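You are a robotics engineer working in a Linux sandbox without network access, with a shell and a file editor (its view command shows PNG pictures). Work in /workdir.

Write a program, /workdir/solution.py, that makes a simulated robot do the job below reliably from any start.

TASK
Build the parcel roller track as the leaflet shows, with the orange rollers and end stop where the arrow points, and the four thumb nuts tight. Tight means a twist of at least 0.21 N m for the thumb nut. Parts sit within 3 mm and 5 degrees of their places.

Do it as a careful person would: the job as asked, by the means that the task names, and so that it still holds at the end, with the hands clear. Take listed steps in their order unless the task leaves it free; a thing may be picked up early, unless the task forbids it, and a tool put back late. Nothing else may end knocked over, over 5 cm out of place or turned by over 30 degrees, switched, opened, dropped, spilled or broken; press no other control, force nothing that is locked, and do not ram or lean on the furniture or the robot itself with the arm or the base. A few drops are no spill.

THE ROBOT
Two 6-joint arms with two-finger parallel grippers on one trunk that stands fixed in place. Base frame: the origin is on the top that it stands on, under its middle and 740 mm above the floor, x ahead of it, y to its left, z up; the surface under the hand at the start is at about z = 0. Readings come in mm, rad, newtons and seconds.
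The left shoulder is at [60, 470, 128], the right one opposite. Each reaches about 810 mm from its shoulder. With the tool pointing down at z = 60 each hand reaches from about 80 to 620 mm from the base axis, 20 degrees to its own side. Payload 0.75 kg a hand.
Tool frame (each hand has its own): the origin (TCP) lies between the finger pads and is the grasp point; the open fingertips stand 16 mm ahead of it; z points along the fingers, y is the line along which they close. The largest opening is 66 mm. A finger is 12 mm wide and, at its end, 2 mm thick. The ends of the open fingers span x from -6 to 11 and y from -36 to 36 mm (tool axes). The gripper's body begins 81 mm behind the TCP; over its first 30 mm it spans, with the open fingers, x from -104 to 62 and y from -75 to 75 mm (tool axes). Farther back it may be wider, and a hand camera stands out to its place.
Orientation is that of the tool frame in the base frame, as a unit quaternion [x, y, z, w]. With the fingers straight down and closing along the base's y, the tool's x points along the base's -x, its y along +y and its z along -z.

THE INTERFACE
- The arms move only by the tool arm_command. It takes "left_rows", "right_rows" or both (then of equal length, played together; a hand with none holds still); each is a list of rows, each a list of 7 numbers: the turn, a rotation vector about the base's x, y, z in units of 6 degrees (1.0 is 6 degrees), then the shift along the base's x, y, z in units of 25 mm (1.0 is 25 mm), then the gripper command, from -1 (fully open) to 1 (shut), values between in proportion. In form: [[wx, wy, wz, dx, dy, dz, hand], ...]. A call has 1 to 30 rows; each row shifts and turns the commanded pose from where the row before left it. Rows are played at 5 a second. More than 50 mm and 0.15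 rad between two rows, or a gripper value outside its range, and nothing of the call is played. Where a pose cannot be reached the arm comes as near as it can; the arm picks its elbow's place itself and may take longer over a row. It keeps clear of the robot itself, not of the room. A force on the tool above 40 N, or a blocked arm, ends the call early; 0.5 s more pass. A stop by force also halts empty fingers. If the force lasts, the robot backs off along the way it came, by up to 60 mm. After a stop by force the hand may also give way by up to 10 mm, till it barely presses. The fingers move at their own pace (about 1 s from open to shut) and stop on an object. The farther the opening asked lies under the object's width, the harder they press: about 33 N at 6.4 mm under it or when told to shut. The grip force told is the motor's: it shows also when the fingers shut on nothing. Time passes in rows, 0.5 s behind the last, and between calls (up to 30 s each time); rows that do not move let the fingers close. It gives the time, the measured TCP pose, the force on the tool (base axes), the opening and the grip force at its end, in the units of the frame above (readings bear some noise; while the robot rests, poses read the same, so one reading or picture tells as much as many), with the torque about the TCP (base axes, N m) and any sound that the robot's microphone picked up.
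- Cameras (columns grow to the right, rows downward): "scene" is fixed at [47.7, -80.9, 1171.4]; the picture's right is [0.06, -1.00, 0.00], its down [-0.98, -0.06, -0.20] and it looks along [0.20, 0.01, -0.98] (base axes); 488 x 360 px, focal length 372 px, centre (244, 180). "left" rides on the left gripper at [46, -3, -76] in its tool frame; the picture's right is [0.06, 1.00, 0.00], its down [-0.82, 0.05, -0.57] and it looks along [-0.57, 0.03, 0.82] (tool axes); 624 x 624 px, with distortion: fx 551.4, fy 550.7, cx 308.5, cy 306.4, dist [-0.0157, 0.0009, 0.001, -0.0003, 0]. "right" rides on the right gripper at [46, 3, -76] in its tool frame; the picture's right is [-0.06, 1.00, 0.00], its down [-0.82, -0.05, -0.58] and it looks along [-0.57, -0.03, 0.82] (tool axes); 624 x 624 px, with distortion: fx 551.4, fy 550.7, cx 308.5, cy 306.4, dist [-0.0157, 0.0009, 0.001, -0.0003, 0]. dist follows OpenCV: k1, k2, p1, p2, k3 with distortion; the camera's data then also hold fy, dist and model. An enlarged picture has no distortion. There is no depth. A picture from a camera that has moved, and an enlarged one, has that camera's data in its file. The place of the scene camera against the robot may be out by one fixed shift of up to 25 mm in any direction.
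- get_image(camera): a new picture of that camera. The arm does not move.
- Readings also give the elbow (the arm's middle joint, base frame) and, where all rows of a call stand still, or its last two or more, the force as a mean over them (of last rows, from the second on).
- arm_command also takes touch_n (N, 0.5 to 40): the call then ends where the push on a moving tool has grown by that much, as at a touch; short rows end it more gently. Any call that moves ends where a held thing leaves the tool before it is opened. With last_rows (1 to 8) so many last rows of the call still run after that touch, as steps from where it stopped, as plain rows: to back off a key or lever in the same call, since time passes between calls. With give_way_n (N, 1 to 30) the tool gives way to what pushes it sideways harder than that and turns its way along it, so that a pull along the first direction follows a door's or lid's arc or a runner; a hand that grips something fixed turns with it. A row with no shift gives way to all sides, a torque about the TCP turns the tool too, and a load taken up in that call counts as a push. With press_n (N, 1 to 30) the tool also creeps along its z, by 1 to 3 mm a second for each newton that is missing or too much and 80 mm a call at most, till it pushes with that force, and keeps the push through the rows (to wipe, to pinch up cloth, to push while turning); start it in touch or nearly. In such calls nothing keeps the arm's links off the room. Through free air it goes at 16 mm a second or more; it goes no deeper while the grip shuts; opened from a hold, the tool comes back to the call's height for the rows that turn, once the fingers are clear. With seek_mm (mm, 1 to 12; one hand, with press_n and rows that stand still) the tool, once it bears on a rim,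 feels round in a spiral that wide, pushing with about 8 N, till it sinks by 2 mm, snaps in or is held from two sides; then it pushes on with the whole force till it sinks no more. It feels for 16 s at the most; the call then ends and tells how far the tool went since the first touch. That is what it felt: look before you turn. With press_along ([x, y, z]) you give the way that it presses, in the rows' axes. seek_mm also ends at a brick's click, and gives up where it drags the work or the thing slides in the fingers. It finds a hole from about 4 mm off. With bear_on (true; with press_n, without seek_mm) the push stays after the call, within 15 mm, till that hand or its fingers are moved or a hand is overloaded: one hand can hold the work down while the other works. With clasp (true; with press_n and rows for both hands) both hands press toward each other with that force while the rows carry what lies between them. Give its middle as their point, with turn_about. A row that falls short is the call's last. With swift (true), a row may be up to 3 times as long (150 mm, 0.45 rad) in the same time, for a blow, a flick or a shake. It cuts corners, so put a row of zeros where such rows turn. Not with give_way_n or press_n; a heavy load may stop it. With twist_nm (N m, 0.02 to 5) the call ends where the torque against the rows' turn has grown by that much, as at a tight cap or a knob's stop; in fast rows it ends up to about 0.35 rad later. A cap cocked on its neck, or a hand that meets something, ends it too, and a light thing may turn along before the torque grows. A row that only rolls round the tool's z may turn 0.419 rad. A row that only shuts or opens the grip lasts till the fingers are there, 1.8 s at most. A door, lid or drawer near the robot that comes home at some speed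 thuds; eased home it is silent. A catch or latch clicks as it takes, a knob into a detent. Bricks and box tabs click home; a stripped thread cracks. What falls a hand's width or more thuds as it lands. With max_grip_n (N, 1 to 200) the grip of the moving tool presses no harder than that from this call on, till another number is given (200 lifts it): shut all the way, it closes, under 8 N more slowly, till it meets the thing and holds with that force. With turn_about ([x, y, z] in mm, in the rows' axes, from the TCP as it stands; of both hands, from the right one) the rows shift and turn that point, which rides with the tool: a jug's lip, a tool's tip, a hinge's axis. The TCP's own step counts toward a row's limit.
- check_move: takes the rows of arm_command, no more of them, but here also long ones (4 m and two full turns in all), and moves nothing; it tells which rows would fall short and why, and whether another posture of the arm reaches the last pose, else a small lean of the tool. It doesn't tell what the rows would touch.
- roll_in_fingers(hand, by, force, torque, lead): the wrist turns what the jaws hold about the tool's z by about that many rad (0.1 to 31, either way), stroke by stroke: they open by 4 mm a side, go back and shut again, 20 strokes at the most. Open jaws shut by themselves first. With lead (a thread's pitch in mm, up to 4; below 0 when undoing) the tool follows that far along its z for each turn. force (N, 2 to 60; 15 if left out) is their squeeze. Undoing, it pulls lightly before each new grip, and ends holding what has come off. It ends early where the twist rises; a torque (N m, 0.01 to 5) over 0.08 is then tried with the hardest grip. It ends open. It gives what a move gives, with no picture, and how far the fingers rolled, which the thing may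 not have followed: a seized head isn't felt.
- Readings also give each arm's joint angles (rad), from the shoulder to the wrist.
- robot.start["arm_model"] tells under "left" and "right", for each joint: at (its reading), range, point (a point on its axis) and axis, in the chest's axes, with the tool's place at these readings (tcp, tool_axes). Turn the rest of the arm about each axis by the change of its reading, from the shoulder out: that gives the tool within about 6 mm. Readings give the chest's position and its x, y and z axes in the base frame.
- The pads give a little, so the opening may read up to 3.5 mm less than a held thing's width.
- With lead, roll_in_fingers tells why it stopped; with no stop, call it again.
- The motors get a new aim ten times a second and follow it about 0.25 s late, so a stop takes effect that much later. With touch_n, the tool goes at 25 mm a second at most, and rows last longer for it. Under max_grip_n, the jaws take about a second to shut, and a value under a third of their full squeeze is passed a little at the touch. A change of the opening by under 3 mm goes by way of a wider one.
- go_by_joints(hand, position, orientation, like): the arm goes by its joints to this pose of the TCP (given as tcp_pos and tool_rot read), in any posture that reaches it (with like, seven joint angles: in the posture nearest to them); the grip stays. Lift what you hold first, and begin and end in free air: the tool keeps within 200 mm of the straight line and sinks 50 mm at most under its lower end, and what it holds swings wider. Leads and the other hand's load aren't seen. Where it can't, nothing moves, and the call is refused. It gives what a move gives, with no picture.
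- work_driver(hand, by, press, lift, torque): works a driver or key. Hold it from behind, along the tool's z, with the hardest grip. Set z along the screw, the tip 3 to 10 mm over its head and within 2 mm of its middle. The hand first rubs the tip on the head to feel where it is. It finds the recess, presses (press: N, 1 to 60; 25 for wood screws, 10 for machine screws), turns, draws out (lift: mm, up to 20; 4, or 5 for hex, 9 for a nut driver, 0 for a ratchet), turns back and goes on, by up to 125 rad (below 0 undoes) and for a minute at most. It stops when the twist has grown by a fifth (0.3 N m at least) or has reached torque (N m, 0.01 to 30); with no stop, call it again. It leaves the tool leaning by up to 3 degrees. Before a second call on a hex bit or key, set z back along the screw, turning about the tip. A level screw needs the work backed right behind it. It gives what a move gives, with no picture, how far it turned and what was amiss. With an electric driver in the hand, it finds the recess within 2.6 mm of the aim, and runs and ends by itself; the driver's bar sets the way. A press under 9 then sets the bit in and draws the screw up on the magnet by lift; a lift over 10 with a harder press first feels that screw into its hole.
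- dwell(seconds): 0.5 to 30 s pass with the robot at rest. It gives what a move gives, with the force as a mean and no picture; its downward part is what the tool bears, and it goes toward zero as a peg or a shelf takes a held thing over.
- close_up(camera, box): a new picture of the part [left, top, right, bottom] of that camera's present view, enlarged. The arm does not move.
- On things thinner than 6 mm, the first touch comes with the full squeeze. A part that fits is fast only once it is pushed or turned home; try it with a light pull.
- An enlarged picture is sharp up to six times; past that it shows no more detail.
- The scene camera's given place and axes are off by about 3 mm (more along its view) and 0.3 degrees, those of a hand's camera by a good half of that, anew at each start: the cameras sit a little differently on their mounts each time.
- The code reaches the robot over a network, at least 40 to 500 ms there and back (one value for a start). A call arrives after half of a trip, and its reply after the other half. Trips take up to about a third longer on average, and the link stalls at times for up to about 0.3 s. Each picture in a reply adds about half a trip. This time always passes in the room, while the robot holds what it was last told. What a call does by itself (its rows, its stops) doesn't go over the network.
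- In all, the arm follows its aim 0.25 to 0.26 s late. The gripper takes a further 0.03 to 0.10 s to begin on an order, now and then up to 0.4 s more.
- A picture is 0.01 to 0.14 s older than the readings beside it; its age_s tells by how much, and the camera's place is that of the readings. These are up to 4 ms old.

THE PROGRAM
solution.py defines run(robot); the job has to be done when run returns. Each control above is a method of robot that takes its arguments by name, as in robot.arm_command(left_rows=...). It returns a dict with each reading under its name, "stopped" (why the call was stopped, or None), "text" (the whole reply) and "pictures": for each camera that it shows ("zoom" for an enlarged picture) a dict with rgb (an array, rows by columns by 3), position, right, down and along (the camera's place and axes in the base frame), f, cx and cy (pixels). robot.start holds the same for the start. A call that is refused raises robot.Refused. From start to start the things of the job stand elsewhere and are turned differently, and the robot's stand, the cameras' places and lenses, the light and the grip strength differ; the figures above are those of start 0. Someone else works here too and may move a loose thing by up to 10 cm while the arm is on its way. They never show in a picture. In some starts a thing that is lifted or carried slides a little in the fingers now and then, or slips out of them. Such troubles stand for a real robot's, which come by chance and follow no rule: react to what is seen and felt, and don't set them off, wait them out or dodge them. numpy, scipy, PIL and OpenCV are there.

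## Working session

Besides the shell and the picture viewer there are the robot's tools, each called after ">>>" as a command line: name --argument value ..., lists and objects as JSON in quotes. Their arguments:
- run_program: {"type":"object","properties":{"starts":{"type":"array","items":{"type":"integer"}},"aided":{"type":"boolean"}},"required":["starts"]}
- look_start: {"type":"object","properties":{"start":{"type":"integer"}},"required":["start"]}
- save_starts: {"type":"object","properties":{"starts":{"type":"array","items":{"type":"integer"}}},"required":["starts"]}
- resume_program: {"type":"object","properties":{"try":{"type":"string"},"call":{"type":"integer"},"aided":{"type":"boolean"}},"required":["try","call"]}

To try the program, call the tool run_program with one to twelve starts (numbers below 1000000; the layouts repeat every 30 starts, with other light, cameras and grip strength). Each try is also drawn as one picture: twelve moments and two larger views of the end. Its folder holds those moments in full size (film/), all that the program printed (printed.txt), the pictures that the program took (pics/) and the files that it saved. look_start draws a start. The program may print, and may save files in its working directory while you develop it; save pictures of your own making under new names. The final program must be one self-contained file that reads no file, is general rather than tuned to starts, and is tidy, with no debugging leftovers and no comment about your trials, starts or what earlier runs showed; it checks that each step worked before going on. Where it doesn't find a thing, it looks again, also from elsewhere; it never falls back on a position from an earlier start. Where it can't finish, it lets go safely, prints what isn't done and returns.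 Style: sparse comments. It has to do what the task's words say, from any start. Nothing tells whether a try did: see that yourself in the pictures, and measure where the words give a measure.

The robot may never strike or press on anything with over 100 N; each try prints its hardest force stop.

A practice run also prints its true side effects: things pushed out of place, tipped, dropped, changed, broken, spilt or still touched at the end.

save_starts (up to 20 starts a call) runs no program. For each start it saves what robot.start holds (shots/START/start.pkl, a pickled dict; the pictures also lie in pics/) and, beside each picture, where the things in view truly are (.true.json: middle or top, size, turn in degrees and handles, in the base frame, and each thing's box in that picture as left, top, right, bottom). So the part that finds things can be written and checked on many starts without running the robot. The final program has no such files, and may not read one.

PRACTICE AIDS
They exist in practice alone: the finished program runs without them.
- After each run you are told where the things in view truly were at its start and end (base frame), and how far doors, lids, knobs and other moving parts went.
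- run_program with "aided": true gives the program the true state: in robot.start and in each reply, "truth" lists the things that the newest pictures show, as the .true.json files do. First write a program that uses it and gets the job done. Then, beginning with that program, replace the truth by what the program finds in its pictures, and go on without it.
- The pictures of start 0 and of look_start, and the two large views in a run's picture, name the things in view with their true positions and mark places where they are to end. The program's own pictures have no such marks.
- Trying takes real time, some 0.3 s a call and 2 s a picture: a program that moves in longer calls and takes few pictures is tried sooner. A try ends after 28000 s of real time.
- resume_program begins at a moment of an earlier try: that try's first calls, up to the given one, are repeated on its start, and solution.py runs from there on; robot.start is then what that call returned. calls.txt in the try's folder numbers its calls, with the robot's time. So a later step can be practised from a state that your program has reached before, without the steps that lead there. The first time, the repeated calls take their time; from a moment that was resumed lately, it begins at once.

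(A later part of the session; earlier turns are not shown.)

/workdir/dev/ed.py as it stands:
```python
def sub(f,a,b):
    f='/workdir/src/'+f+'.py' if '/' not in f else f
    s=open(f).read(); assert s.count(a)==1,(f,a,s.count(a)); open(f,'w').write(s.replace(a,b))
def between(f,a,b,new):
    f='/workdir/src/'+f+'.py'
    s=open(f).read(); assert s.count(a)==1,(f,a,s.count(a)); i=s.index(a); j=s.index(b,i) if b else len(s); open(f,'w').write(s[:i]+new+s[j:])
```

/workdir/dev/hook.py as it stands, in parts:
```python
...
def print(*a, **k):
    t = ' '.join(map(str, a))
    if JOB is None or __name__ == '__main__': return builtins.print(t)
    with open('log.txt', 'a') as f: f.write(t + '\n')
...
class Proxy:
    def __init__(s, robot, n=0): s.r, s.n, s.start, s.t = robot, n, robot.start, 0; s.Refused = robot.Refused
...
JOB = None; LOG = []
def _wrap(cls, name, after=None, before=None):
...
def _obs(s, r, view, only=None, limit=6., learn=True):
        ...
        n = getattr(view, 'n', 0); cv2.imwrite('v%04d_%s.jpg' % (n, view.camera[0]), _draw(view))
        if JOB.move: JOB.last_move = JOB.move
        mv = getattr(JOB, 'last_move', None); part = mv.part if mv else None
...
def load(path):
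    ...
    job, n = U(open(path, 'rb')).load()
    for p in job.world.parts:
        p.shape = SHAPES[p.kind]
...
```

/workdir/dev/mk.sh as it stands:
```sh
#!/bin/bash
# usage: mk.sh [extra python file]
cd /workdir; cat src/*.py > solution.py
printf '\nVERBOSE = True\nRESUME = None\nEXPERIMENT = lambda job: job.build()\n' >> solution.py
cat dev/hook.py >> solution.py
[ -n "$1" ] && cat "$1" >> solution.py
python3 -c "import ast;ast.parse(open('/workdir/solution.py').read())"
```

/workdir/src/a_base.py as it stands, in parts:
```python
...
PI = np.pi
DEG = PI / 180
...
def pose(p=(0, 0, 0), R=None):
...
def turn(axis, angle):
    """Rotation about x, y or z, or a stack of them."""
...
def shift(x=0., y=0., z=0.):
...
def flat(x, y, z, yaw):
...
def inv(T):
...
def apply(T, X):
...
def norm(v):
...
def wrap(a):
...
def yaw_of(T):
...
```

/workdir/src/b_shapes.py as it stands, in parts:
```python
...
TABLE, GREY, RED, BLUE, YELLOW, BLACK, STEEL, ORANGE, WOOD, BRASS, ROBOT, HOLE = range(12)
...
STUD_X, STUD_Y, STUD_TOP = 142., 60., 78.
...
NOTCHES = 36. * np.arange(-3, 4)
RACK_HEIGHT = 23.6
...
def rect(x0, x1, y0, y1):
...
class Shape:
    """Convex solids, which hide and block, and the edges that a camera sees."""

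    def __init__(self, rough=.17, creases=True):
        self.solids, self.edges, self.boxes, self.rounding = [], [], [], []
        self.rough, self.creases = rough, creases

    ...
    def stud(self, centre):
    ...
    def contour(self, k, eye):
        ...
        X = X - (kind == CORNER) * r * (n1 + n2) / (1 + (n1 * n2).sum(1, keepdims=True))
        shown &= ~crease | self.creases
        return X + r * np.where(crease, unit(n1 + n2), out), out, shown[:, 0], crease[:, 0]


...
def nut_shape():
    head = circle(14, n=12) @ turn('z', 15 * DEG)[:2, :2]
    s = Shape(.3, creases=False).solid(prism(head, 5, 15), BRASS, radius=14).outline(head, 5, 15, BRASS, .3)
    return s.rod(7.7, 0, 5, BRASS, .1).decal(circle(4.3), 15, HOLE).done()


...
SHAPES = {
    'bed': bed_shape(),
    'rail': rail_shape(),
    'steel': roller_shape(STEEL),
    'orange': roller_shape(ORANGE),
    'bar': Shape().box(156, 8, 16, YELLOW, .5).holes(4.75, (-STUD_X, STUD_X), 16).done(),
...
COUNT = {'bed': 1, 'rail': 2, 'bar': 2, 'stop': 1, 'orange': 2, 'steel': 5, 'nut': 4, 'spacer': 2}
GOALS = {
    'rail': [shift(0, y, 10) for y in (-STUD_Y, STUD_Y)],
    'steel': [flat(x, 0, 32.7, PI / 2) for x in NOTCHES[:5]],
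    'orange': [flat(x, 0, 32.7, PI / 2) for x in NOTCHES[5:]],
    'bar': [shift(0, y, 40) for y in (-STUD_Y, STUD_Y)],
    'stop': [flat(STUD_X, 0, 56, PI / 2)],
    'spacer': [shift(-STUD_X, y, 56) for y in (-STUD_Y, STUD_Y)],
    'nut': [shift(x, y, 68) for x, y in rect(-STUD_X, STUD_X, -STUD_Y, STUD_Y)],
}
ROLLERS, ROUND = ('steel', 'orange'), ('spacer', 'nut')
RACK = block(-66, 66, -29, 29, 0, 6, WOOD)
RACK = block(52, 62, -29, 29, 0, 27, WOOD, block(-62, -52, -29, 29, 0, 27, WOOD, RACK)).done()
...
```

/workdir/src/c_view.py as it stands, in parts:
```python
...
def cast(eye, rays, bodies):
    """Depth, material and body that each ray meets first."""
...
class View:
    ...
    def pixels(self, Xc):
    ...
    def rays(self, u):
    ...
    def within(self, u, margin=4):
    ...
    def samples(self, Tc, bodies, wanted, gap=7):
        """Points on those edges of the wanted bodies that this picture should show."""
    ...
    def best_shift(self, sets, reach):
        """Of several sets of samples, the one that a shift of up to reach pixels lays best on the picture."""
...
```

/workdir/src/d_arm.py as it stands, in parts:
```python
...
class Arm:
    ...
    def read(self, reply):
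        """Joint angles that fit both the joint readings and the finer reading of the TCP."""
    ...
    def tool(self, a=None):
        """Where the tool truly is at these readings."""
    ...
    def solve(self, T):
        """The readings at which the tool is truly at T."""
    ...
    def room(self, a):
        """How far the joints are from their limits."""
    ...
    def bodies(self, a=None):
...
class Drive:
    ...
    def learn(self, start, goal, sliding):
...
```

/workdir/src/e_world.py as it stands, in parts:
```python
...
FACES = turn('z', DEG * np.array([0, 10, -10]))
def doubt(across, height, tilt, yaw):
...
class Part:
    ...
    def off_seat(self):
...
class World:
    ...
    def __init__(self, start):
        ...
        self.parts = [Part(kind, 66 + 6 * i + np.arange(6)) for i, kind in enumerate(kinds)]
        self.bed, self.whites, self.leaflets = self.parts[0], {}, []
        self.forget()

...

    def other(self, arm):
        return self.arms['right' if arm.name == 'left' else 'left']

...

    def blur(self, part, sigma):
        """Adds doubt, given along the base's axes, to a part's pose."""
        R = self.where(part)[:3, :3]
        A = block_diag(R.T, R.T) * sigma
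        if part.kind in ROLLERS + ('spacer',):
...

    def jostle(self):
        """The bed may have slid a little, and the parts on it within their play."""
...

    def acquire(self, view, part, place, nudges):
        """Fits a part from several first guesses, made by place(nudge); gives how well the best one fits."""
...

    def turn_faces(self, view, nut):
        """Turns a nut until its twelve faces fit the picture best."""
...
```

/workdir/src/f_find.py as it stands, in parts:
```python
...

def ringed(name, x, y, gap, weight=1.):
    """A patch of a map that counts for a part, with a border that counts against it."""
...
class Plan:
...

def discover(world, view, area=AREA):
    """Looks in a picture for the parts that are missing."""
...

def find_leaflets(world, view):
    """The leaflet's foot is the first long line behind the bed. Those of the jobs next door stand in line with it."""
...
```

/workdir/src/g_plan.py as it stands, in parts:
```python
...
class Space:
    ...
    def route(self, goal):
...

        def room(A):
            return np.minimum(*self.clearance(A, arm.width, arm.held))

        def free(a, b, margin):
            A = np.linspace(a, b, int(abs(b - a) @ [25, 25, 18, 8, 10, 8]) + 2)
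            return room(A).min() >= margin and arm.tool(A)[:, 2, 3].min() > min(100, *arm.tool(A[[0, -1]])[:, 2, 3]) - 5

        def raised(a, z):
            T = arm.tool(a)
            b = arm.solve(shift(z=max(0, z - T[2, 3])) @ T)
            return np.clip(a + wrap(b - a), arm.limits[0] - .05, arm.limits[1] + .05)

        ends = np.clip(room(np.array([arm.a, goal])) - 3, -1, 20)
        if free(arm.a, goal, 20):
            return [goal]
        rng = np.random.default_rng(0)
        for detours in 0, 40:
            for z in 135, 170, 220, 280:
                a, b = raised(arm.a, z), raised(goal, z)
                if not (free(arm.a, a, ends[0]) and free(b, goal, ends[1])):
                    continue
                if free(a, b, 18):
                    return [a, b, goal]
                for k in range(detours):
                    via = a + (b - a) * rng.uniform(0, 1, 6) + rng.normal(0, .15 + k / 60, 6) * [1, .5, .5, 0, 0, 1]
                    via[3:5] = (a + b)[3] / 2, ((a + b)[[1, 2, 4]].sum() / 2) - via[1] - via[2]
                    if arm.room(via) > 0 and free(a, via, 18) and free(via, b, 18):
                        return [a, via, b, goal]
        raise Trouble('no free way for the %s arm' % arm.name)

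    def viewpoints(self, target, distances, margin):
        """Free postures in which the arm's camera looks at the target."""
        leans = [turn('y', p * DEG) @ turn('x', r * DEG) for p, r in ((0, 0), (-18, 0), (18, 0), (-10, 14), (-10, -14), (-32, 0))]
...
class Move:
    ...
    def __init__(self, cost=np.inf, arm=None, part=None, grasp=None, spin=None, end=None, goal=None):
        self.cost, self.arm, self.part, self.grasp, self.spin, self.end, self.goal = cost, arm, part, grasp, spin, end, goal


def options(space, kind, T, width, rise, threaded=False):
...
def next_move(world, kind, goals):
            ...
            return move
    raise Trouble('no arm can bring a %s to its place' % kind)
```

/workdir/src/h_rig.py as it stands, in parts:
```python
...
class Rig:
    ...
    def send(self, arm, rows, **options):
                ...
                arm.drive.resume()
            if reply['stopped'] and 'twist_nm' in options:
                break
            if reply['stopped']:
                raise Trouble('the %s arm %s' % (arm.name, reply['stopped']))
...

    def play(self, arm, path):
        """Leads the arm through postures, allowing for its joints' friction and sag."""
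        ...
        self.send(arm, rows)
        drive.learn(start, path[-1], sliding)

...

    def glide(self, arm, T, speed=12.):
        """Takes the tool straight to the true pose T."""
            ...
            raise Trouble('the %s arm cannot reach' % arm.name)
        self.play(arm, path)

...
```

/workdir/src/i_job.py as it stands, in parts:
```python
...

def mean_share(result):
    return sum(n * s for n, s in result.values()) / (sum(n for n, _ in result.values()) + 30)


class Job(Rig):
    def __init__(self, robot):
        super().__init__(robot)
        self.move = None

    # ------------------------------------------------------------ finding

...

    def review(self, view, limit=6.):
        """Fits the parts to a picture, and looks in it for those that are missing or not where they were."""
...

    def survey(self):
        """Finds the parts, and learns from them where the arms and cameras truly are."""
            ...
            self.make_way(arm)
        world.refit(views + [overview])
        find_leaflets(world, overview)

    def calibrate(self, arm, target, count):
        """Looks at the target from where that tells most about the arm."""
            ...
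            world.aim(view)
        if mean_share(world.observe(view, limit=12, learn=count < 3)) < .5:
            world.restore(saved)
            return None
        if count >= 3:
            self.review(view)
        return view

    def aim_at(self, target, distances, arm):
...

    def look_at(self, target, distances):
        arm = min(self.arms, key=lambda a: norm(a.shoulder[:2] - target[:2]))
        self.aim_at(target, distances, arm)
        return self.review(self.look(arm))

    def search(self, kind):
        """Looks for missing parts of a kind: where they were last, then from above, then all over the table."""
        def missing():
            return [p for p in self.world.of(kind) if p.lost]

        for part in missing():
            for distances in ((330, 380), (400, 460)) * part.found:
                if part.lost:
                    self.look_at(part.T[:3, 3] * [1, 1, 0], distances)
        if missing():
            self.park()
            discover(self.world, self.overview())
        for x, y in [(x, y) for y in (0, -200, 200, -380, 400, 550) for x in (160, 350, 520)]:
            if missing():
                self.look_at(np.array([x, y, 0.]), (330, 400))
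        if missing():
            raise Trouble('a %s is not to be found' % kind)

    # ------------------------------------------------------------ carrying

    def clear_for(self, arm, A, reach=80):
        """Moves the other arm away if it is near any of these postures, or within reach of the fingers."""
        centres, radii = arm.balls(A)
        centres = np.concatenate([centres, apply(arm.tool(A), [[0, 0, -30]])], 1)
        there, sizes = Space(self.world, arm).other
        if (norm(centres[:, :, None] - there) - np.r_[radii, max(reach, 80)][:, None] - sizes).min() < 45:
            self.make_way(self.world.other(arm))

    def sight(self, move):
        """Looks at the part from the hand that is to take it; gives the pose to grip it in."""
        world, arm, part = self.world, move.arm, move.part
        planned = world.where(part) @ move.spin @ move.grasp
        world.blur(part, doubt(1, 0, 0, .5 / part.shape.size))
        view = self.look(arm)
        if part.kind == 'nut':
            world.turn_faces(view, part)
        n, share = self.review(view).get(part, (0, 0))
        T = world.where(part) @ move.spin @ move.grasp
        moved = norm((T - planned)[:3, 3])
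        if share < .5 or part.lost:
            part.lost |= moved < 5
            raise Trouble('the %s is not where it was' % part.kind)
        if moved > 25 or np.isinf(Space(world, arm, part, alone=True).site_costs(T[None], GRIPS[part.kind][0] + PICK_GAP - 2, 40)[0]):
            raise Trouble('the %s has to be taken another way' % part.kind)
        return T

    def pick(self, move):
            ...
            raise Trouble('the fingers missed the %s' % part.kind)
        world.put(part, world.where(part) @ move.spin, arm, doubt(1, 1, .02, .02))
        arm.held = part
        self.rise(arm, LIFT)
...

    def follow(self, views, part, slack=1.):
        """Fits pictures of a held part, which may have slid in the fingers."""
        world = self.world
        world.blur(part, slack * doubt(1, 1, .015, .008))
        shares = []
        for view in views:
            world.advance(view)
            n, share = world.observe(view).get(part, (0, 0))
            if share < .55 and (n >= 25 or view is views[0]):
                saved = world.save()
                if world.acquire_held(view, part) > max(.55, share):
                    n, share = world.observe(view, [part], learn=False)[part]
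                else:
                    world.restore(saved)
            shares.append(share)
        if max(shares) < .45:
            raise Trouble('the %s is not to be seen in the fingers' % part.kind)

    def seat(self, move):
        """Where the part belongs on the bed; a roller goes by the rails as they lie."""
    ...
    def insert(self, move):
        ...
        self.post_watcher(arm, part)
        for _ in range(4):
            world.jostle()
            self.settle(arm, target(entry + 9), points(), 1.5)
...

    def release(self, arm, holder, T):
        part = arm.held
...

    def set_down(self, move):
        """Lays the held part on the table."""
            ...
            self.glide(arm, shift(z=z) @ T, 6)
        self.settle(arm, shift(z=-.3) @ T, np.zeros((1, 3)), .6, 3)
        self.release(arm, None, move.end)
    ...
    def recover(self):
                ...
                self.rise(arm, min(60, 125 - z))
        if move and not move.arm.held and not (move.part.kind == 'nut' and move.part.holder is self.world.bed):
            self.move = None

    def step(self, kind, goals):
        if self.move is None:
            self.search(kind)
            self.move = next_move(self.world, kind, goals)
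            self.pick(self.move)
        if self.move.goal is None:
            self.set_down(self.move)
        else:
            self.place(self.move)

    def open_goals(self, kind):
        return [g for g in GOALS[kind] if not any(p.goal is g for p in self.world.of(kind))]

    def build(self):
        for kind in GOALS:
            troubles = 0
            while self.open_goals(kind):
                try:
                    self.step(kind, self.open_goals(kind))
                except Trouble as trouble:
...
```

View /workdir/view/a.png

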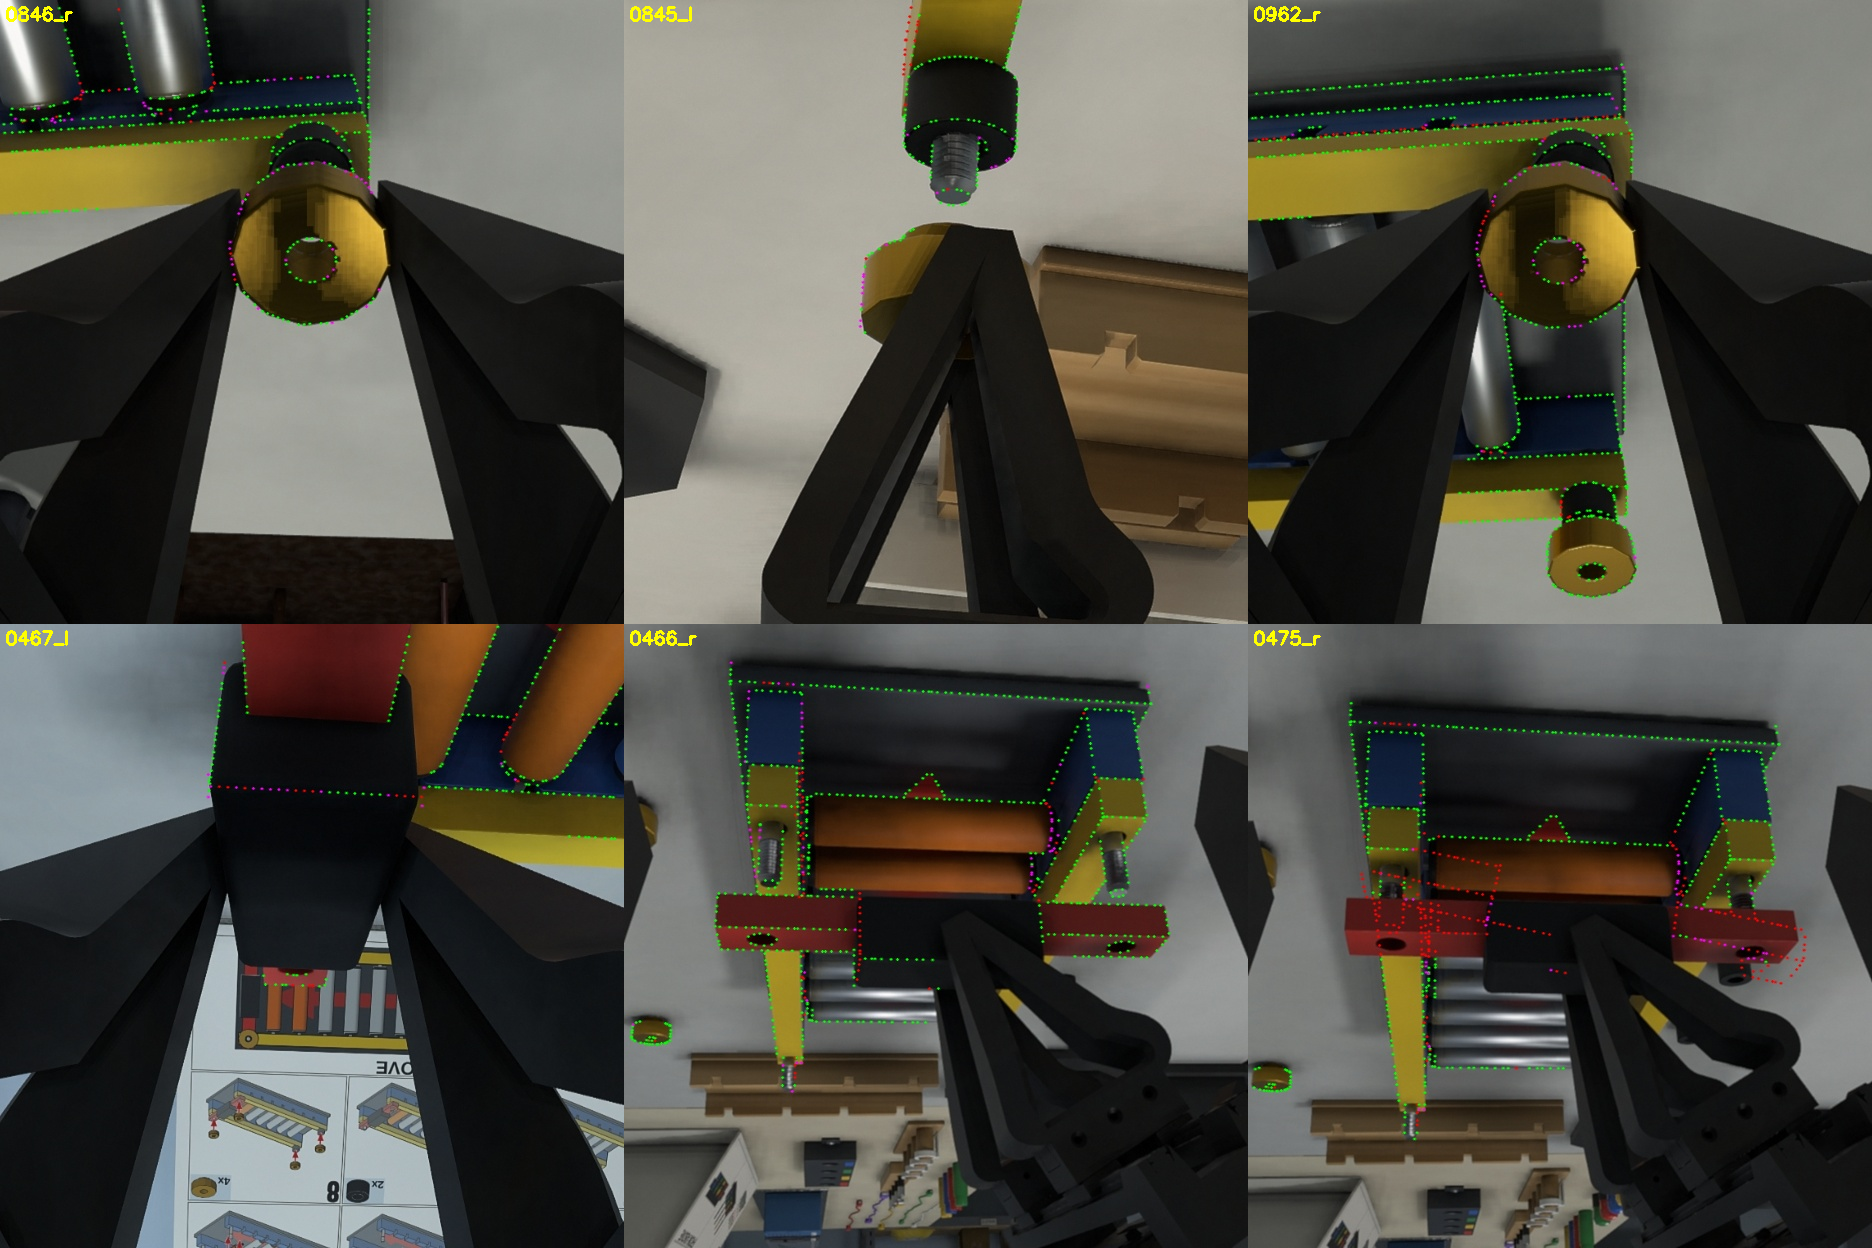

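```bash
cd /workdir; cat > /tmp/e.py <<'E'
exec(open('/workdir/dev/ed.py').read())
# shapes
between('b_shapes',"GOALS = {","ROLLERS, ROUND",'''GOALS = {
    'rail': [shift(0, y, 10.6) for y in (-STUD_Y, STUD_Y)],
    'steel': [flat(x, 0, 33.3, PI / 2) for x in NOTCHES[:5]],
    'orange': [flat(x, 0, 33.3, PI / 2) for x in NOTCHES[5:]],
    'bar': [shift(0, y, 40.6) for y in (-STUD_Y, STUD_Y)],
    'stop': [flat(STUD_X, 0, 56.6, PI / 2)],
    'spacer': [shift(-STUD_X, y, 56.6) for y in (-STUD_Y, STUD_Y)],
    'nut': [shift(x, y, 68.6) for x, y in rect(-STUD_X, STUD_X, -STUD_Y, STUD_Y)],
}
''')
sub('b_shapes',"""    def __init__(self, rough=.17, creases=True):""","""    def __init__(self, rough=.17):""")
sub('b_shapes',"self.rough, self.creases = rough, creases","self.rough = rough")
sub('b_shapes',"shown &= ~crease | self.creases","shown &= ~crease | ~np.isin(E[:, 12:13], (BLACK, BRASS))")
sub('b_shapes',"Shape(.3, creases=False)","Shape(.3)")

# world
between('e_world',"    def acquire(self, view","    def turn_faces(",'''    def rate(self, views, part):
        """The share of a part's edges that fit these pictures, and how many there are."""
        n, share = np.array([self.observe(view, [part], learn=False).get(part, (0, 0)) for view in views]).T
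        return np.sqrt(n) @ share / max(np.sqrt(n).sum(), 1), n.sum()

    def acquire(self, views, part, place, nudges, least):
        """Fits a part from several first guesses, made by place(nudge), and keeps the best one if it fits well enough."""
        before, state = self.save(), (part.holder, part.lost, part.racked)
        best = least, None
        for nudge in nudges:
            place(nudge)
            for view in views:
                self.observe(view, [part])
            share, n = self.rate(views, part)
            if share > best[0] and n >= 20:
                best = share, self.save()
            self.restore(before)
            if share > .8 and best[1]:
                break
        if best[1]:
            self.restore(best[1])
        else:
            part.holder, part.lost, part.racked = state
        return bool(best[1])

    def acquire_lying(self, view, part, T, least=.66):
        steps = (0, 0), (8, 0), (-8, 0), (0, 7), (0, -7), (18, 0), (-18, 0), (8, 7), (8, -7), (-8, 7), (-8, -7), (34, 0), (-34, 0)
        nudges = {'nut': FACES, 'spacer': FACES[:1]}.get(part.kind, [shift(*d) for d in steps])
        T = flat(*T[:3, 3], yaw_of(T))
        return self.acquire([view], part, lambda D: self.lay(part, T @ D), nudges, least)

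    def acquire_held(self, views, part, least):
        arm, T = part.holder, part.T

        def place(D):
            self.put(part, arm.tool() @ D @ T, arm, doubt(.2, .2, .004, .004))
            self.loosen(part, 2.5)

        steps = [shift(x, 0, z) @ turn('y', p) for p in (0, .06, -.06, .14, -.14, .24, -.24) for z in (0, 5) for x in (0, 7, -7)]
        return self.acquire(views, part, place, steps, least)

''')
sub('e_world',"""    def blur(self, part, sigma):
        \"\"\"Adds doubt, given along the base's axes, to a part's pose.\"\"\"
        R = self.where(part)[:3, :3]
""","""    def blur(self, part, sigma, axes=None):
        \"\"\"Adds doubt to a part's pose, along the axes of the base or of another thing.\"\"\"
        R = self.where(axes)[:3, :3].T @ self.where(part)[:3, :3]
""")
sub('e_world',"""    def jostle(self):""","""    def loosen(self, part, amount):
        \"\"\"A held part may have slid along the pads, and turned on them.\"\"\"
        self.blur(part, amount * np.array([1, .15, 1, .004, .015, .03 if part.kind == 'nut' else .004]), part.holder)

    def built(self):
        return [p for p in self.parts if p is self.bed or p.goal is not None]

    def jostle(self):""")
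sub('e_world',"self.bed, self.whites, self.leaflets = self.parts[0], {}, []","self.bed, self.whites, self.leaflets, self.ruled_out = self.parts[0], {}, [], []")
sub('e_world',"""    def other(self, arm):""","""    def lose(self, part):
        \"\"\"Notes that a part is not where it was thought to be.\"\"\"
        self.ruled_out.append((part.kind, self.where(part)[:2, 3]))
        part.lost = True

    def other(self, arm):""")

# find
between('f_find',"def discover(","def find_leaflets",'''def discover(world, view, area=AREA, kinds=COUNT):
    """Looks in a picture for the parts that are missing; gives those that it finds."""
    plan, found = Plan(view, world.camera(view)[0], area), []
    beside = [[x, y, 0] for x in range(-40, 41, 10) for y in (-20, -17, 17, 20)]
    for kind in kinds:
        missing = [p for p in world.of(kind) if p.lost]
        for T, score in plan.proposals(kind) if missing else ():
            racked = kind in ROLLERS and plan.at('wood', apply(T, beside)[:, :2]).mean() > .3
            T = T @ shift(z=RACK_HEIGHT if racked else 10 * (kind in ROLLERS))
            skin = apply(T, SHAPES[kind].skin)
            inside = [apply(inv(world.where(p)), skin) for p in world.known()]
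            if any(((X > p.shape.lo - 3) & (X < p.shape.hi + 3)).all(1).mean() > .1 for X, p in zip(inside, world.known())):
                continue
            if score < .5 or any(k == kind and norm(X - T[:2, 3]) < 10 for k, X in world.ruled_out):
                continue
            part = min(missing, key=lambda p: norm(p.T[:2, 3] - T[:2, 3]))
            if not world.acquire_lying(view, part, T):
                if score < .8 or kind in ROLLERS + ROUND and not racked:
                    continue
                world.lay(part, T)
            part.found = True
            found.append(part)
            missing.remove(part)
            if not missing:
                break
    return found


def find_bed(world, view):
    """Finds the bed again, with all that is built on it, after it has been shifted."""
    bed, parts, T = world.bed, world.known(), world.bed.T
    Tc, yaws, sets = world.camera(view)[0], DEG * np.arange(-30, 31, 2.5), []
    for yaw in yaws:
        bed.T = T @ turn('z', yaw)
        sets.append(view.samples(Tc, world.bodies(parts), [parts.index(p) for p in world.built()], 10))
    _, i, d = view.best_shift(sets, 130 * view.f[0] / Tc[2, 3])
    middle = T[:3, 3] + [0, 0, 25]
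    ray = view.rays(view.pixels(apply(inv(Tc), middle))[None] + d)[0] @ Tc[:3, :3].T
    world.lay(bed, flat(*Tc[:3, 3] + ray * (middle[2] - Tc[2, 3]) / ray[2], yaw_of(T) + yaws[i]))
    for _ in range(2):
        result = world.observe(view, world.built())
    return mean_share(result) > .5


''')
sub('f_find',"def ringed(",'''def mean_share(result):
    return sum(n * s for n, s in result.values()) / (sum(n for n, _ in result.values()) + 30)


def ringed(''')

# plan
between('g_plan',"        def room(A):","        raise Trouble('no free way",'''        def room(A):
            return np.minimum(*self.clearance(A, arm.width, arm.held))

        def free(a, b):
            """Near its two ends, the way may be as narrow as they are."""
            A = np.linspace(a, b, int(abs(b - a) @ [25, 25, 18, 8, 10, 8]) + 2)
            X = arm.tool(A)[:, :3, 3]
            margin = np.minimum(narrow + .15 * norm((X[:, None] - ends) * [1, 1, 0]), 19).min(1)
            return (room(A) >= margin).all() and X[:, 2].min() > min(100, X[0, 2], X[-1, 2]) - 5

        def raised(a, z):
            T = arm.tool(a)
            b = arm.solve(shift(z=max(0, z - T[2, 3])) @ T)
            return np.clip(a + wrap(b - a), arm.limits[0] - .05, arm.limits[1] + .05)

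        ends, narrow = arm.tool(np.array([arm.a, goal]))[:, :3, 3], np.clip(room(np.array([arm.a, goal])) - 3, -1, 19)
        if narrow.min() > 17 and free(arm.a, goal):
            return [goal]
        rng = np.random.default_rng(0)
        for detours in 0, 40:
            for z in 135, 170, 220, 280:
                a, b = raised(arm.a, z), raised(goal, z)
                if not (free(arm.a, a) and free(b, goal)):
                    continue
                if free(a, b):
                    return [a, b, goal]
                for k in range(detours):
                    via = a + (b - a) * rng.uniform(0, 1, 6) + rng.normal(0, .15 + k / 60, 6) * [1, .5, .5, 0, 0, 1]
                    via[3:5] = (a + b)[3] / 2, ((a + b)[[1, 2, 4]].sum() / 2) - via[1] - via[2]
                    if arm.room(via) > 0 and free(a, via) and free(via, b):
                        return [a, via, b, goal]
''')
sub('g_plan',"""        self.cost, self.arm, self.part, self.grasp, self.spin, self.end, self.goal = cost, arm, part, grasp, spin, end, goal
""","""        self.cost, self.arm, self.part, self.grasp, self.spin, self.end, self.goal = cost, arm, part, grasp, spin, end, goal
        self.origin, self.failures = None, 0
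""")

# rig
sub('h_rig',"""            if reply['stopped'] and 'twist_nm' in options:
                break
""","""            if reply['stopped'] and options:
                break
""")
sub('h_rig',"def play(self, arm, path):","def play(self, arm, path, touching=False):")
sub('h_rig',"        drive.learn(start, path[-1], sliding)","        if not touching:\n            drive.learn(start, path[-1], sliding)")
sub('h_rig',"def glide(self, arm, T, speed=12.):","def glide(self, arm, T, speed=12., touching=False):")
sub('h_rig',"self.play(arm, path)","self.play(arm, path, touching)")

# job
between('i_job',"def mean_share","class Job",'''# Small shifts to try when a part has caught on a stud.
DITHER = [shift(*d) for d in .8 * np.array([[0, 0], [0, 0], [1, 0], [-.8, .6], [.3, -1], [.3, 1], [-.8, -.6]])]


''')
sub('i_job',"        self.move = None\n\n    # ----","        self.move, self.bed_astray = None, False\n\n    # ----")
between('i_job',"    def review(self","    def survey(self)",'''    def review(self, view, part):
        """Fits the parts to a picture; tells whether it shows this loose part at or near its pose."""
        world = self.world
        if part.kind == 'nut':
            world.turn_faces(view, part)
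        n, share = world.observe(view).get(part, (0, 0))
        if share < .5 and part.holder is None and world.acquire_lying(view, part, part.T, max(.66, share + .25)):
            return True
        return share > .35 and n >= 15

''')
sub('i_job',"""        world.refit(views + [overview])
        find_leaflets(world, overview)
""","""        world.refit(views + [overview])
        discover(world, overview)
        find_leaflets(world, overview)
""")
sub('i_job',"""        if mean_share(world.observe(view, limit=12, learn=count < 3)) < .5:
            world.restore(saved)
            return None
        if count >= 3:
            self.review(view)
        return view
""","""        if mean_share(world.observe(view, limit=12 if count < 3 else 6)) < .5:
            world.restore(saved)
            return None
        return view
""")
between('i_job',"    def look_at(self","    # ------------------------------------------------------------ carrying",'''    def look_at(self, target, distances):
        arm = min(self.arms, key=lambda a: norm(a.shoulder[:2] - target[:2]))
        self.aim_at(target, distances, arm)
        return self.look(arm)

    def verify(self, part):
        """Looks at a loose part from near by, and gives it up if it is not there."""
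        self.world.blur(part, doubt(1.5, 0, 0, 1 / part.shape.size))
        if not any(self.review(self.look_at(self.world.where(part)[:3, 3], d), part) for d in ((280, 340), (240, 400))):
            self.world.lose(part)
            part.found = False

    def search(self, kind):
        """Looks for missing parts of a kind: where they were last, then from above, then all over the table."""
        world = self.world

        def missing():
            return [p for p in world.of(kind) if p.lost]

        def scan(x, y, distances=(330, 400)):
            view = self.look_at(np.array([x, y, 0.]), distances)
            world.observe(view)
            area = np.clip([[x - 220, x + 220], [y - 220, y + 220]], *np.array(AREA).T[..., None])
            for part in discover(world, view, area, [kind]):
                self.verify(part)

        for part in missing():
            for distances in ((330, 380), (420, 480)) * part.found:
                if part.lost:
                    scan(*part.T[:2, 3], distances)
        if missing():
            self.park()
            view = self.overview()
            world.observe(view)
            for part in discover(world, view, kinds=[kind]):
                self.verify(part)
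            spots = np.array([[x, y, 0.] for y in (0, -170, 170, -340, 340, 500, -480) for x in (140, 320, 500)])
            racks = [T[:3, 3] for shape, T in world.fixtures() if shape is RACK and kind in ROLLERS]
            for x, y, _ in racks[::2] + sorted(spots, key=lambda X: coverage(world, view, X)):
                if missing():
                    scan(x, y)
        if missing():
            world.ruled_out = []
            raise Trouble('a %s is not to be found' % NAMES[kind])

    def relocate(self):
        self.park()
        if not find_bed(self.world, self.overview()):
            raise Trouble('the track bed is not to be seen')
        self.bed_astray = False

''')
between('i_job',"        view = self.look(arm)\n        if part.kind == 'nut':\n            world.turn_faces(view, part)\n        n, share = self.review(view).get(part, (0, 0))\n        T =","        if moved > 25",'''        if not self.review(self.look(arm), part):
            world.lose(part)
            raise Trouble('the %s is not where it was' % NAMES[part.kind])
        T = world.where(part) @ move.spin @ move.grasp
        moved = norm((T - planned)[:3, 3])
''')
sub('i_job',"""        world.put(part, world.where(part) @ move.spin, arm, doubt(1, 1, .02, .02))
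""","""        move.origin = None if part.racked or part.holder else world.where(part) @ move.spin
        world.put(part, world.where(part) @ move.spin, arm, doubt(1, 1, .012, .012))
""")
between('i_job',"    def follow(self","    def seat(self",'''    def follow(self, views, part, slack=1.):
        """Fits pictures of a held part, which may have slid in the fingers."""
        world = self.world
        world.loosen(part, slack)
        share, _ = world.rate(views, part)
        if share < .45 and not world.acquire_held(views, part, max(.6, share + .25)) and share < .25:
            raise Trouble('the %s is not to be seen in the fingers' % NAMES[part.kind])
        built = []
        for view in views:
            world.advance(view)
            built += [(n, s) for p, (n, s) in world.observe(view).items() if p in world.built()]
        if len(views) > 1 and sum(n * (s - .3) for n, s in built) < 0:
            self.bed_astray = True
            raise Trouble('the track bed is not where it was')

''')
between('i_job',"        for _ in range(4):\n            world.jostle()","    def release(",'''        for aside in DITHER:
            world.jostle()
            self.settle(arm, target(entry + 9), points(), 1.5)
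            for _ in range(4):
                look(1.)
                if self.miss(arm, target(world.where(part)[2, 3]), points()) < 2.5:
                    break
                self.settle(arm, target(entry + 8), points(), 1.)
            self.settle(arm, aside @ target(entry + 5.5), points(), 1.2, 3)
            self.settle(arm, aside @ target(entry + 2.5), points(), .7, 7)
            if part.kind == 'nut':
                if self.start_thread(arm):
                    return
            else:
                self.glide(arm, aside @ target(entry - 7), 3, touching=True)
                world.blur(world.bed, doubt(.7, 0, 0, .003))
                look(1.5)
                if heights().max() < entry - 3.5 and np.ptp(heights()) < 4.5:
                    break
            self.rise(arm, entry + 12 - heights().min())
        else:
            raise Trouble('the %s does not go in' % NAMES[part.kind])
        for aside in DITHER[1:]:
            z = heights().mean()
            for z in [*np.linspace(z, bottom + 3, int((z - bottom) / 9) + 2)[1:], bottom + .3, bottom - .3, bottom - 1.5]:
                self.glide(arm, aside @ target(z), 5, touching=True)
                if heights().mean() < bottom + 1.2:
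                    return
                if heights().mean() > z + 6:
                    break
            # It has caught on the step under a stud's thread.
            z = heights().mean()
            self.glide(arm, target(z + 4), 5, touching=True)
            look(1.5)
            self.settle(arm, target(z + 3), points(), .6, 4)
        raise Trouble('the %s does not go down' % NAMES[part.kind])

''')
between('i_job',"            view = self.look(arm)\n            if part.kind == 'nut':\n                world.blur(part, doubt(0, 1.5","    def set_down(",'''            if part.kind == 'nut':
                world.blur(part, doubt(0, 1.5, 0, 0))
            if self.review(self.look(arm), part):
                break
        else:
            part.lost = True
            raise Trouble('the %s is not to be seen in its place' % NAMES[part.kind])
        if part.off_seat() > 2.8:
            raise Trouble('the %s does not sit in its place' % NAMES[part.kind])

''')
sub('i_job',"        self.review(self.look(arm))\n\n    # ---","        if not self.review(self.look(arm), part):\n            world.lose(part)\n\n    # ---")
sub('i_job',"self.settle(arm, shift(z=-.3) @ T, np.zeros((1, 3)), .6, 3)","for z in 0, -1, -2:\n            if arm.tool()[2, 3] > T[2, 3] + .7:\n                self.glide(arm, shift(z=z) @ T, 4, touching=True)")
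between('i_job',"    def step(self","    def open_goals",'''    def step(self, kind, goals):
        if self.bed_astray:
            self.relocate()
        if self.move is None:
            self.search(kind)
            try:
                self.move = next_move(self.world, kind, goals)
            except Trouble:
                for part in self.world.of(kind):
                    if part.goal is None:
                        self.verify(part)
                raise
            self.pick(self.move)
        if self.move.goal is None:
            self.set_down(self.move)
        else:
            self.place(self.move)

''')
sub('i_job',"""        if move and not move.arm.held and not (move.part.kind == 'nut' and move.part.holder is self.world.bed):
            self.move = None
""","""        if move and move.arm.held:
            move.failures += 1
            if move.failures > 1 and move.origin is not None:
                move.end, move.goal = move.origin, None
        elif move and not (move.part.kind == 'nut' and move.part.holder is self.world.bed):
            self.move = None
""")
s=open('/workdir/src/i_job.py').read().replace("% part.kind)","% NAMES[part.kind])"); open('/workdir/src/i_job.py','w').write(s)
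sub('g_plan',"to its place' % kind)","to its place' % NAMES[kind])")
sub('b_shapes',"GOALS = {","""NAMES = {'rail': 'notched rail', 'steel': 'steel roller', 'orange': 'brake roller', 'bar': 'guide bar', 'stop': 'end stop',
         'spacer': 'spacer', 'nut': 'thumb nut'}
GOALS = {""")
sub('f_find',"def find_bed(",'''def coverage(world, view, spot):
    """How much of the table round a spot a picture shows."""
    X, Tc = spot + [[x, y, 0] for x in range(-80, 81, 40) for y in range(-80, 81, 40)], world.camera(view)[0]
    hidden = cast(Tc[:3, 3], X - Tc[:3, 3], world.bodies([]))[2] >= 0
    return (view.within(view.pixels(apply(inv(Tc), X))) & ~hidden).mean()


def find_bed(''')
E
python3 /tmp/e.py; cat >> dev/hook.py <<'E'
def _snap(s, view, only=None, limit=6., learn=True):
    if only is None and learn and JOB is not None and __name__ != '__main__' and not getattr(view, 'snapped', 0):
        view.snapped = 1; os.makedirs('snap', exist_ok=True); mv = JOB.move or getattr(JOB, 'last_move', None)
        d = {k: v for k, v in view.__dict__.items() if k not in ('rgb', 'image', 'fit')}
        ref = lambda h: None if h is None else h.name if isinstance(h, Arm) else 'bed'
        pickle.dump(dict(view=d, jpg=cv2.imencode('.jpg', view.rgb, [1, 97, cv2.IMWRITE_JPEG_SAMPLING_FACTOR, cv2.IMWRITE_JPEG_SAMPLING_FACTOR_444])[1], white=s.whites[view.camera], P=s.P.astype(np.float32), scene=s.scene,
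            arms=[(a.x, a.a, a.width) for a in s.arms.values()], parts=[(p.T, ref(p.holder), p.lost, p.racked, p.rack, p.goal, p.seat, p.found) for p in s.parts],
            part=s.parts.index(mv.part) if mv else None, grasp=mv.grasp if mv else None), open('snap/%04d.pkl' % getattr(view, 'n', 0), 'wb'))
_wrap(World, 'observe', before=_snap)
_wrap(World, 'acquire', after=lambda s, r, views, part, *a: JOB is not None and print('   acquire', part.kind, r, s.where(part)[:3, 3].round()))
def snap(world, path):
    d = pickle.load(open(path, 'rb')); v = View.__new__(View); v.__dict__.update(d['view']); v.rgb = cv2.imdecode(d['jpg'], 1); v.image = (v.rgb / d['white']).astype(np.float32)
    world.P, world.scene = d['P'].astype(float), d['scene']
    for a, q in zip(world.arms.values(), d['arms']): a.x, a.a, a.width = q
    for p, q in zip(world.parts, d['parts']):
        p.T, h, p.lost, p.racked, p.rack, p.goal, p.seat, p.found = q; p.holder = world.bed if h == 'bed' else world.arms.get(h); p.shape = SHAPES[p.kind]
    return v, None if d['part'] is None else world.parts[d['part']], d['grasp']
E
sed -i "s/    for p in job.world.parts:\$/    job.__dict__.setdefault('bed_astray', False); job.world.__dict__.setdefault('ruled_out', [])\n    for p in job.world.parts:/" dev/hook.py; dev/mk.sh; cat dev/t2.py dev/t10.py; df -h /workdir | tail -1; du -sh runs/026_start3
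```

```text
exec(open('/workdir/dev/lib.py').read())
def errs(W,tr):
    out={}
    for p in W.known():
        T=W.where(p)
        d=[np.array(x['centre'][:2])-T[:2,3] for x in tr if NM[x['name']]==p.kind]
        if d:
            e=min(d,key=norm)
            if norm(e)<45: out[p]=e
    return out
def sh(R): return sum(m*s for m,s in R.values())/max(1,sum(m for m,s in R.values()))
ims=[];ALL=[]
for n in eval(sys.argv[1]):
    D=pickle.load(open('runs/009_start%d/log.pkl'%n,'rb')); L=D['log']; W=World(D['start'])
    for a in W.arms.values(): a.read(L[0]['read'])
    t=time.time(); v0=W.accept(stitch(L[0]['pic'],[l['pic'] for l in L if l['tag']=='tile'])); discover(W,v0)
    tr=list(D['start']['truth'])
    H=[l for l in L if l['cam']!='scene']
    for l in H: tr+=l['truth'] or []
    V=[]; out=[]
    for k,l in enumerate(H):
        for a in W.arms.values(): a.read(l['read'])
        v=W.accept(View(l['cam'],l['pic'])); V.append(v)
        if k==0 or l['cam']!=H[k-1]['cam']: W.aim(v)
        R=W.observe(v,limit=12); out.append(sh(R))
    print(n,'lost',[p.kind for p in W.parts if p.lost],np.array(out))
    for it in range(2):
        W.forget(); out=[]
        for v in V+[v0]:
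            W.advance(v); R=W.observe(v,limit=3); out.append(sh(R))
            if it==1:
                ims.append(draw(v,1)); S,u,r,fit=v.fit; parts=W.known()
                if v is not v0: ALL+=[(parts[b].kind,*X,i,o,rr/(v.f[0]/z),rr,f) for b,X,i,o,z,rr,f in zip(S['body'],S['X'],S['inner'],S['outer'],S['z'],r,fit)]
        E=np.array(list(errs(W,tr).values())); print('   ',np.array(out),'| err',E.mean(0),E.std(0))
pickle.dump(ALL,open('/tmp/all.pkl','wb'))
pickle.dump((W,V),open("/tmp/wv.pkl","wb"))
exec(open('/workdir/dev/st.py').read())
import json
def pic(run,name,cam):
    d=json.load(open('runs/%s/pics/%s.json'%(run,name))); d['rgb']=cv2.imread('runs/%s/pics/%s.png'%(run,name))[:,:,::-1]; return View(cam,d)
out=[]
for st,name,cam in (('0431_bar','468_zoom','right'),('0220_steel','245_zoom','right')):
    J,n=load('runs/020_start0/state_%s.pkl'%st); W=J.world
    v=W.accept(pic('020_start0',name,cam))
    for p in W.known():
        if p.holder is W.bed: W.blur(p,doubt(.7,.3,.003,.005))
    W.observe(v); Tc=W.camera(v)[0]
    for p in [p for p in W.of(*ROLLERS) if p.holder is W.bed][:9]:
        M=inv(Tc)@W.where(p); e=inv(M)[:3,3]; d=unit(np.r_[0,e[1:]])
        xs=np.arange(42,54,.1); rows=[]
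        if not v.within(v.pixels(apply(M,[[-52,0,0],[52,0,0]]))).all(): continue
        for sgn in(-1,1):
            for ang in (-.9,.9):
                dd=turn('x',ang)[:3,:3]@d
                u=v.pixels(apply(M,np.outer(xs*sgn,[1,0,0])+9.5*dd)).astype(np.float32); g=cv2.remap(v.image,u[None],None,cv2.INTER_LINEAR)[0].mean(1)
                k=np.argmin(np.gradient(g)[:60]); rows.append(xs[k])
        print(p.kind,p.T[0,3].round(),'eye',e.round(),np.round(rows,1))
    im=cv2.convertScaleAbs(v.rgb[:,:,::-1].copy(),alpha=2); out.append(im)
a=out[0]; cv2.imwrite('view/a.png',np.hstack([cv2.resize(a[20:340,x:x+130],None,fx=4,fy=4,interpolation=cv2.INTER_CUBIC) for x in (75,410)]))
/dev/vda        252G  5.0G   77G   7% /
218M	runs/026_start3
```

```bash
cd /workdir; ls; wc -l src/*.py dev/hook.py; cat dev/mk.sh; cat dev/st.py; cat dev/b.sh; cat dev/l.sh
```

```text
dev
pics
runs
shots
solution.py
src
start0
view
    92 src/a_base.py
   194 src/b_shapes.py
   187 src/c_view.py
   172 src/d_arm.py
   335 src/e_world.py
   171 src/f_find.py
   205 src/g_plan.py
   169 src/h_rig.py
   453 src/i_job.py
   111 dev/hook.py
  2089 total
#!/bin/bash
# usage: mk.sh [extra python file]
cd /workdir; cat src/*.py > solution.py
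printf '\nVERBOSE = True\nRESUME = None\nEXPERIMENT = lambda job: job.build()\n' >> solution.py
cat dev/hook.py >> solution.py
[ -n "$1" ] && cat "$1" >> solution.py
python3 -c "import ast;ast.parse(open('/workdir/solution.py').read())"
import glob,sys
exec(''.join(open(f).read() for f in sorted(glob.glob('/workdir/src/*.py'))))
VERBOSE=True
exec(open('/workdir/dev/hook.py').read())
sys.path.insert(0,'/workdir/dev'); from mont import mont
#!/bin/bash
# usage: b.sh NNN -> troubles in each start
for d in /workdir/runs/$1_*; do echo "## $(basename $d) $(grep -E '^==' $d/log.txt | tail -1)"; grep -nE "^(Try|   \[|\S*Error|END|\S*Trouble|Not|   thread False|   tighten False)|relay" $d/log.txt | grep -v "torque grew" | cut -c1-${2:-150}; done
#!/bin/bash
# usage: l.sh RUN  -> brief log
grep -E "^(==|  pick|   v|Try|   \[|   t|\S*Error|END|Trace|\S*Trouble)" /workdir/runs/$1/log.txt | cut -c1-${2:-170}
```

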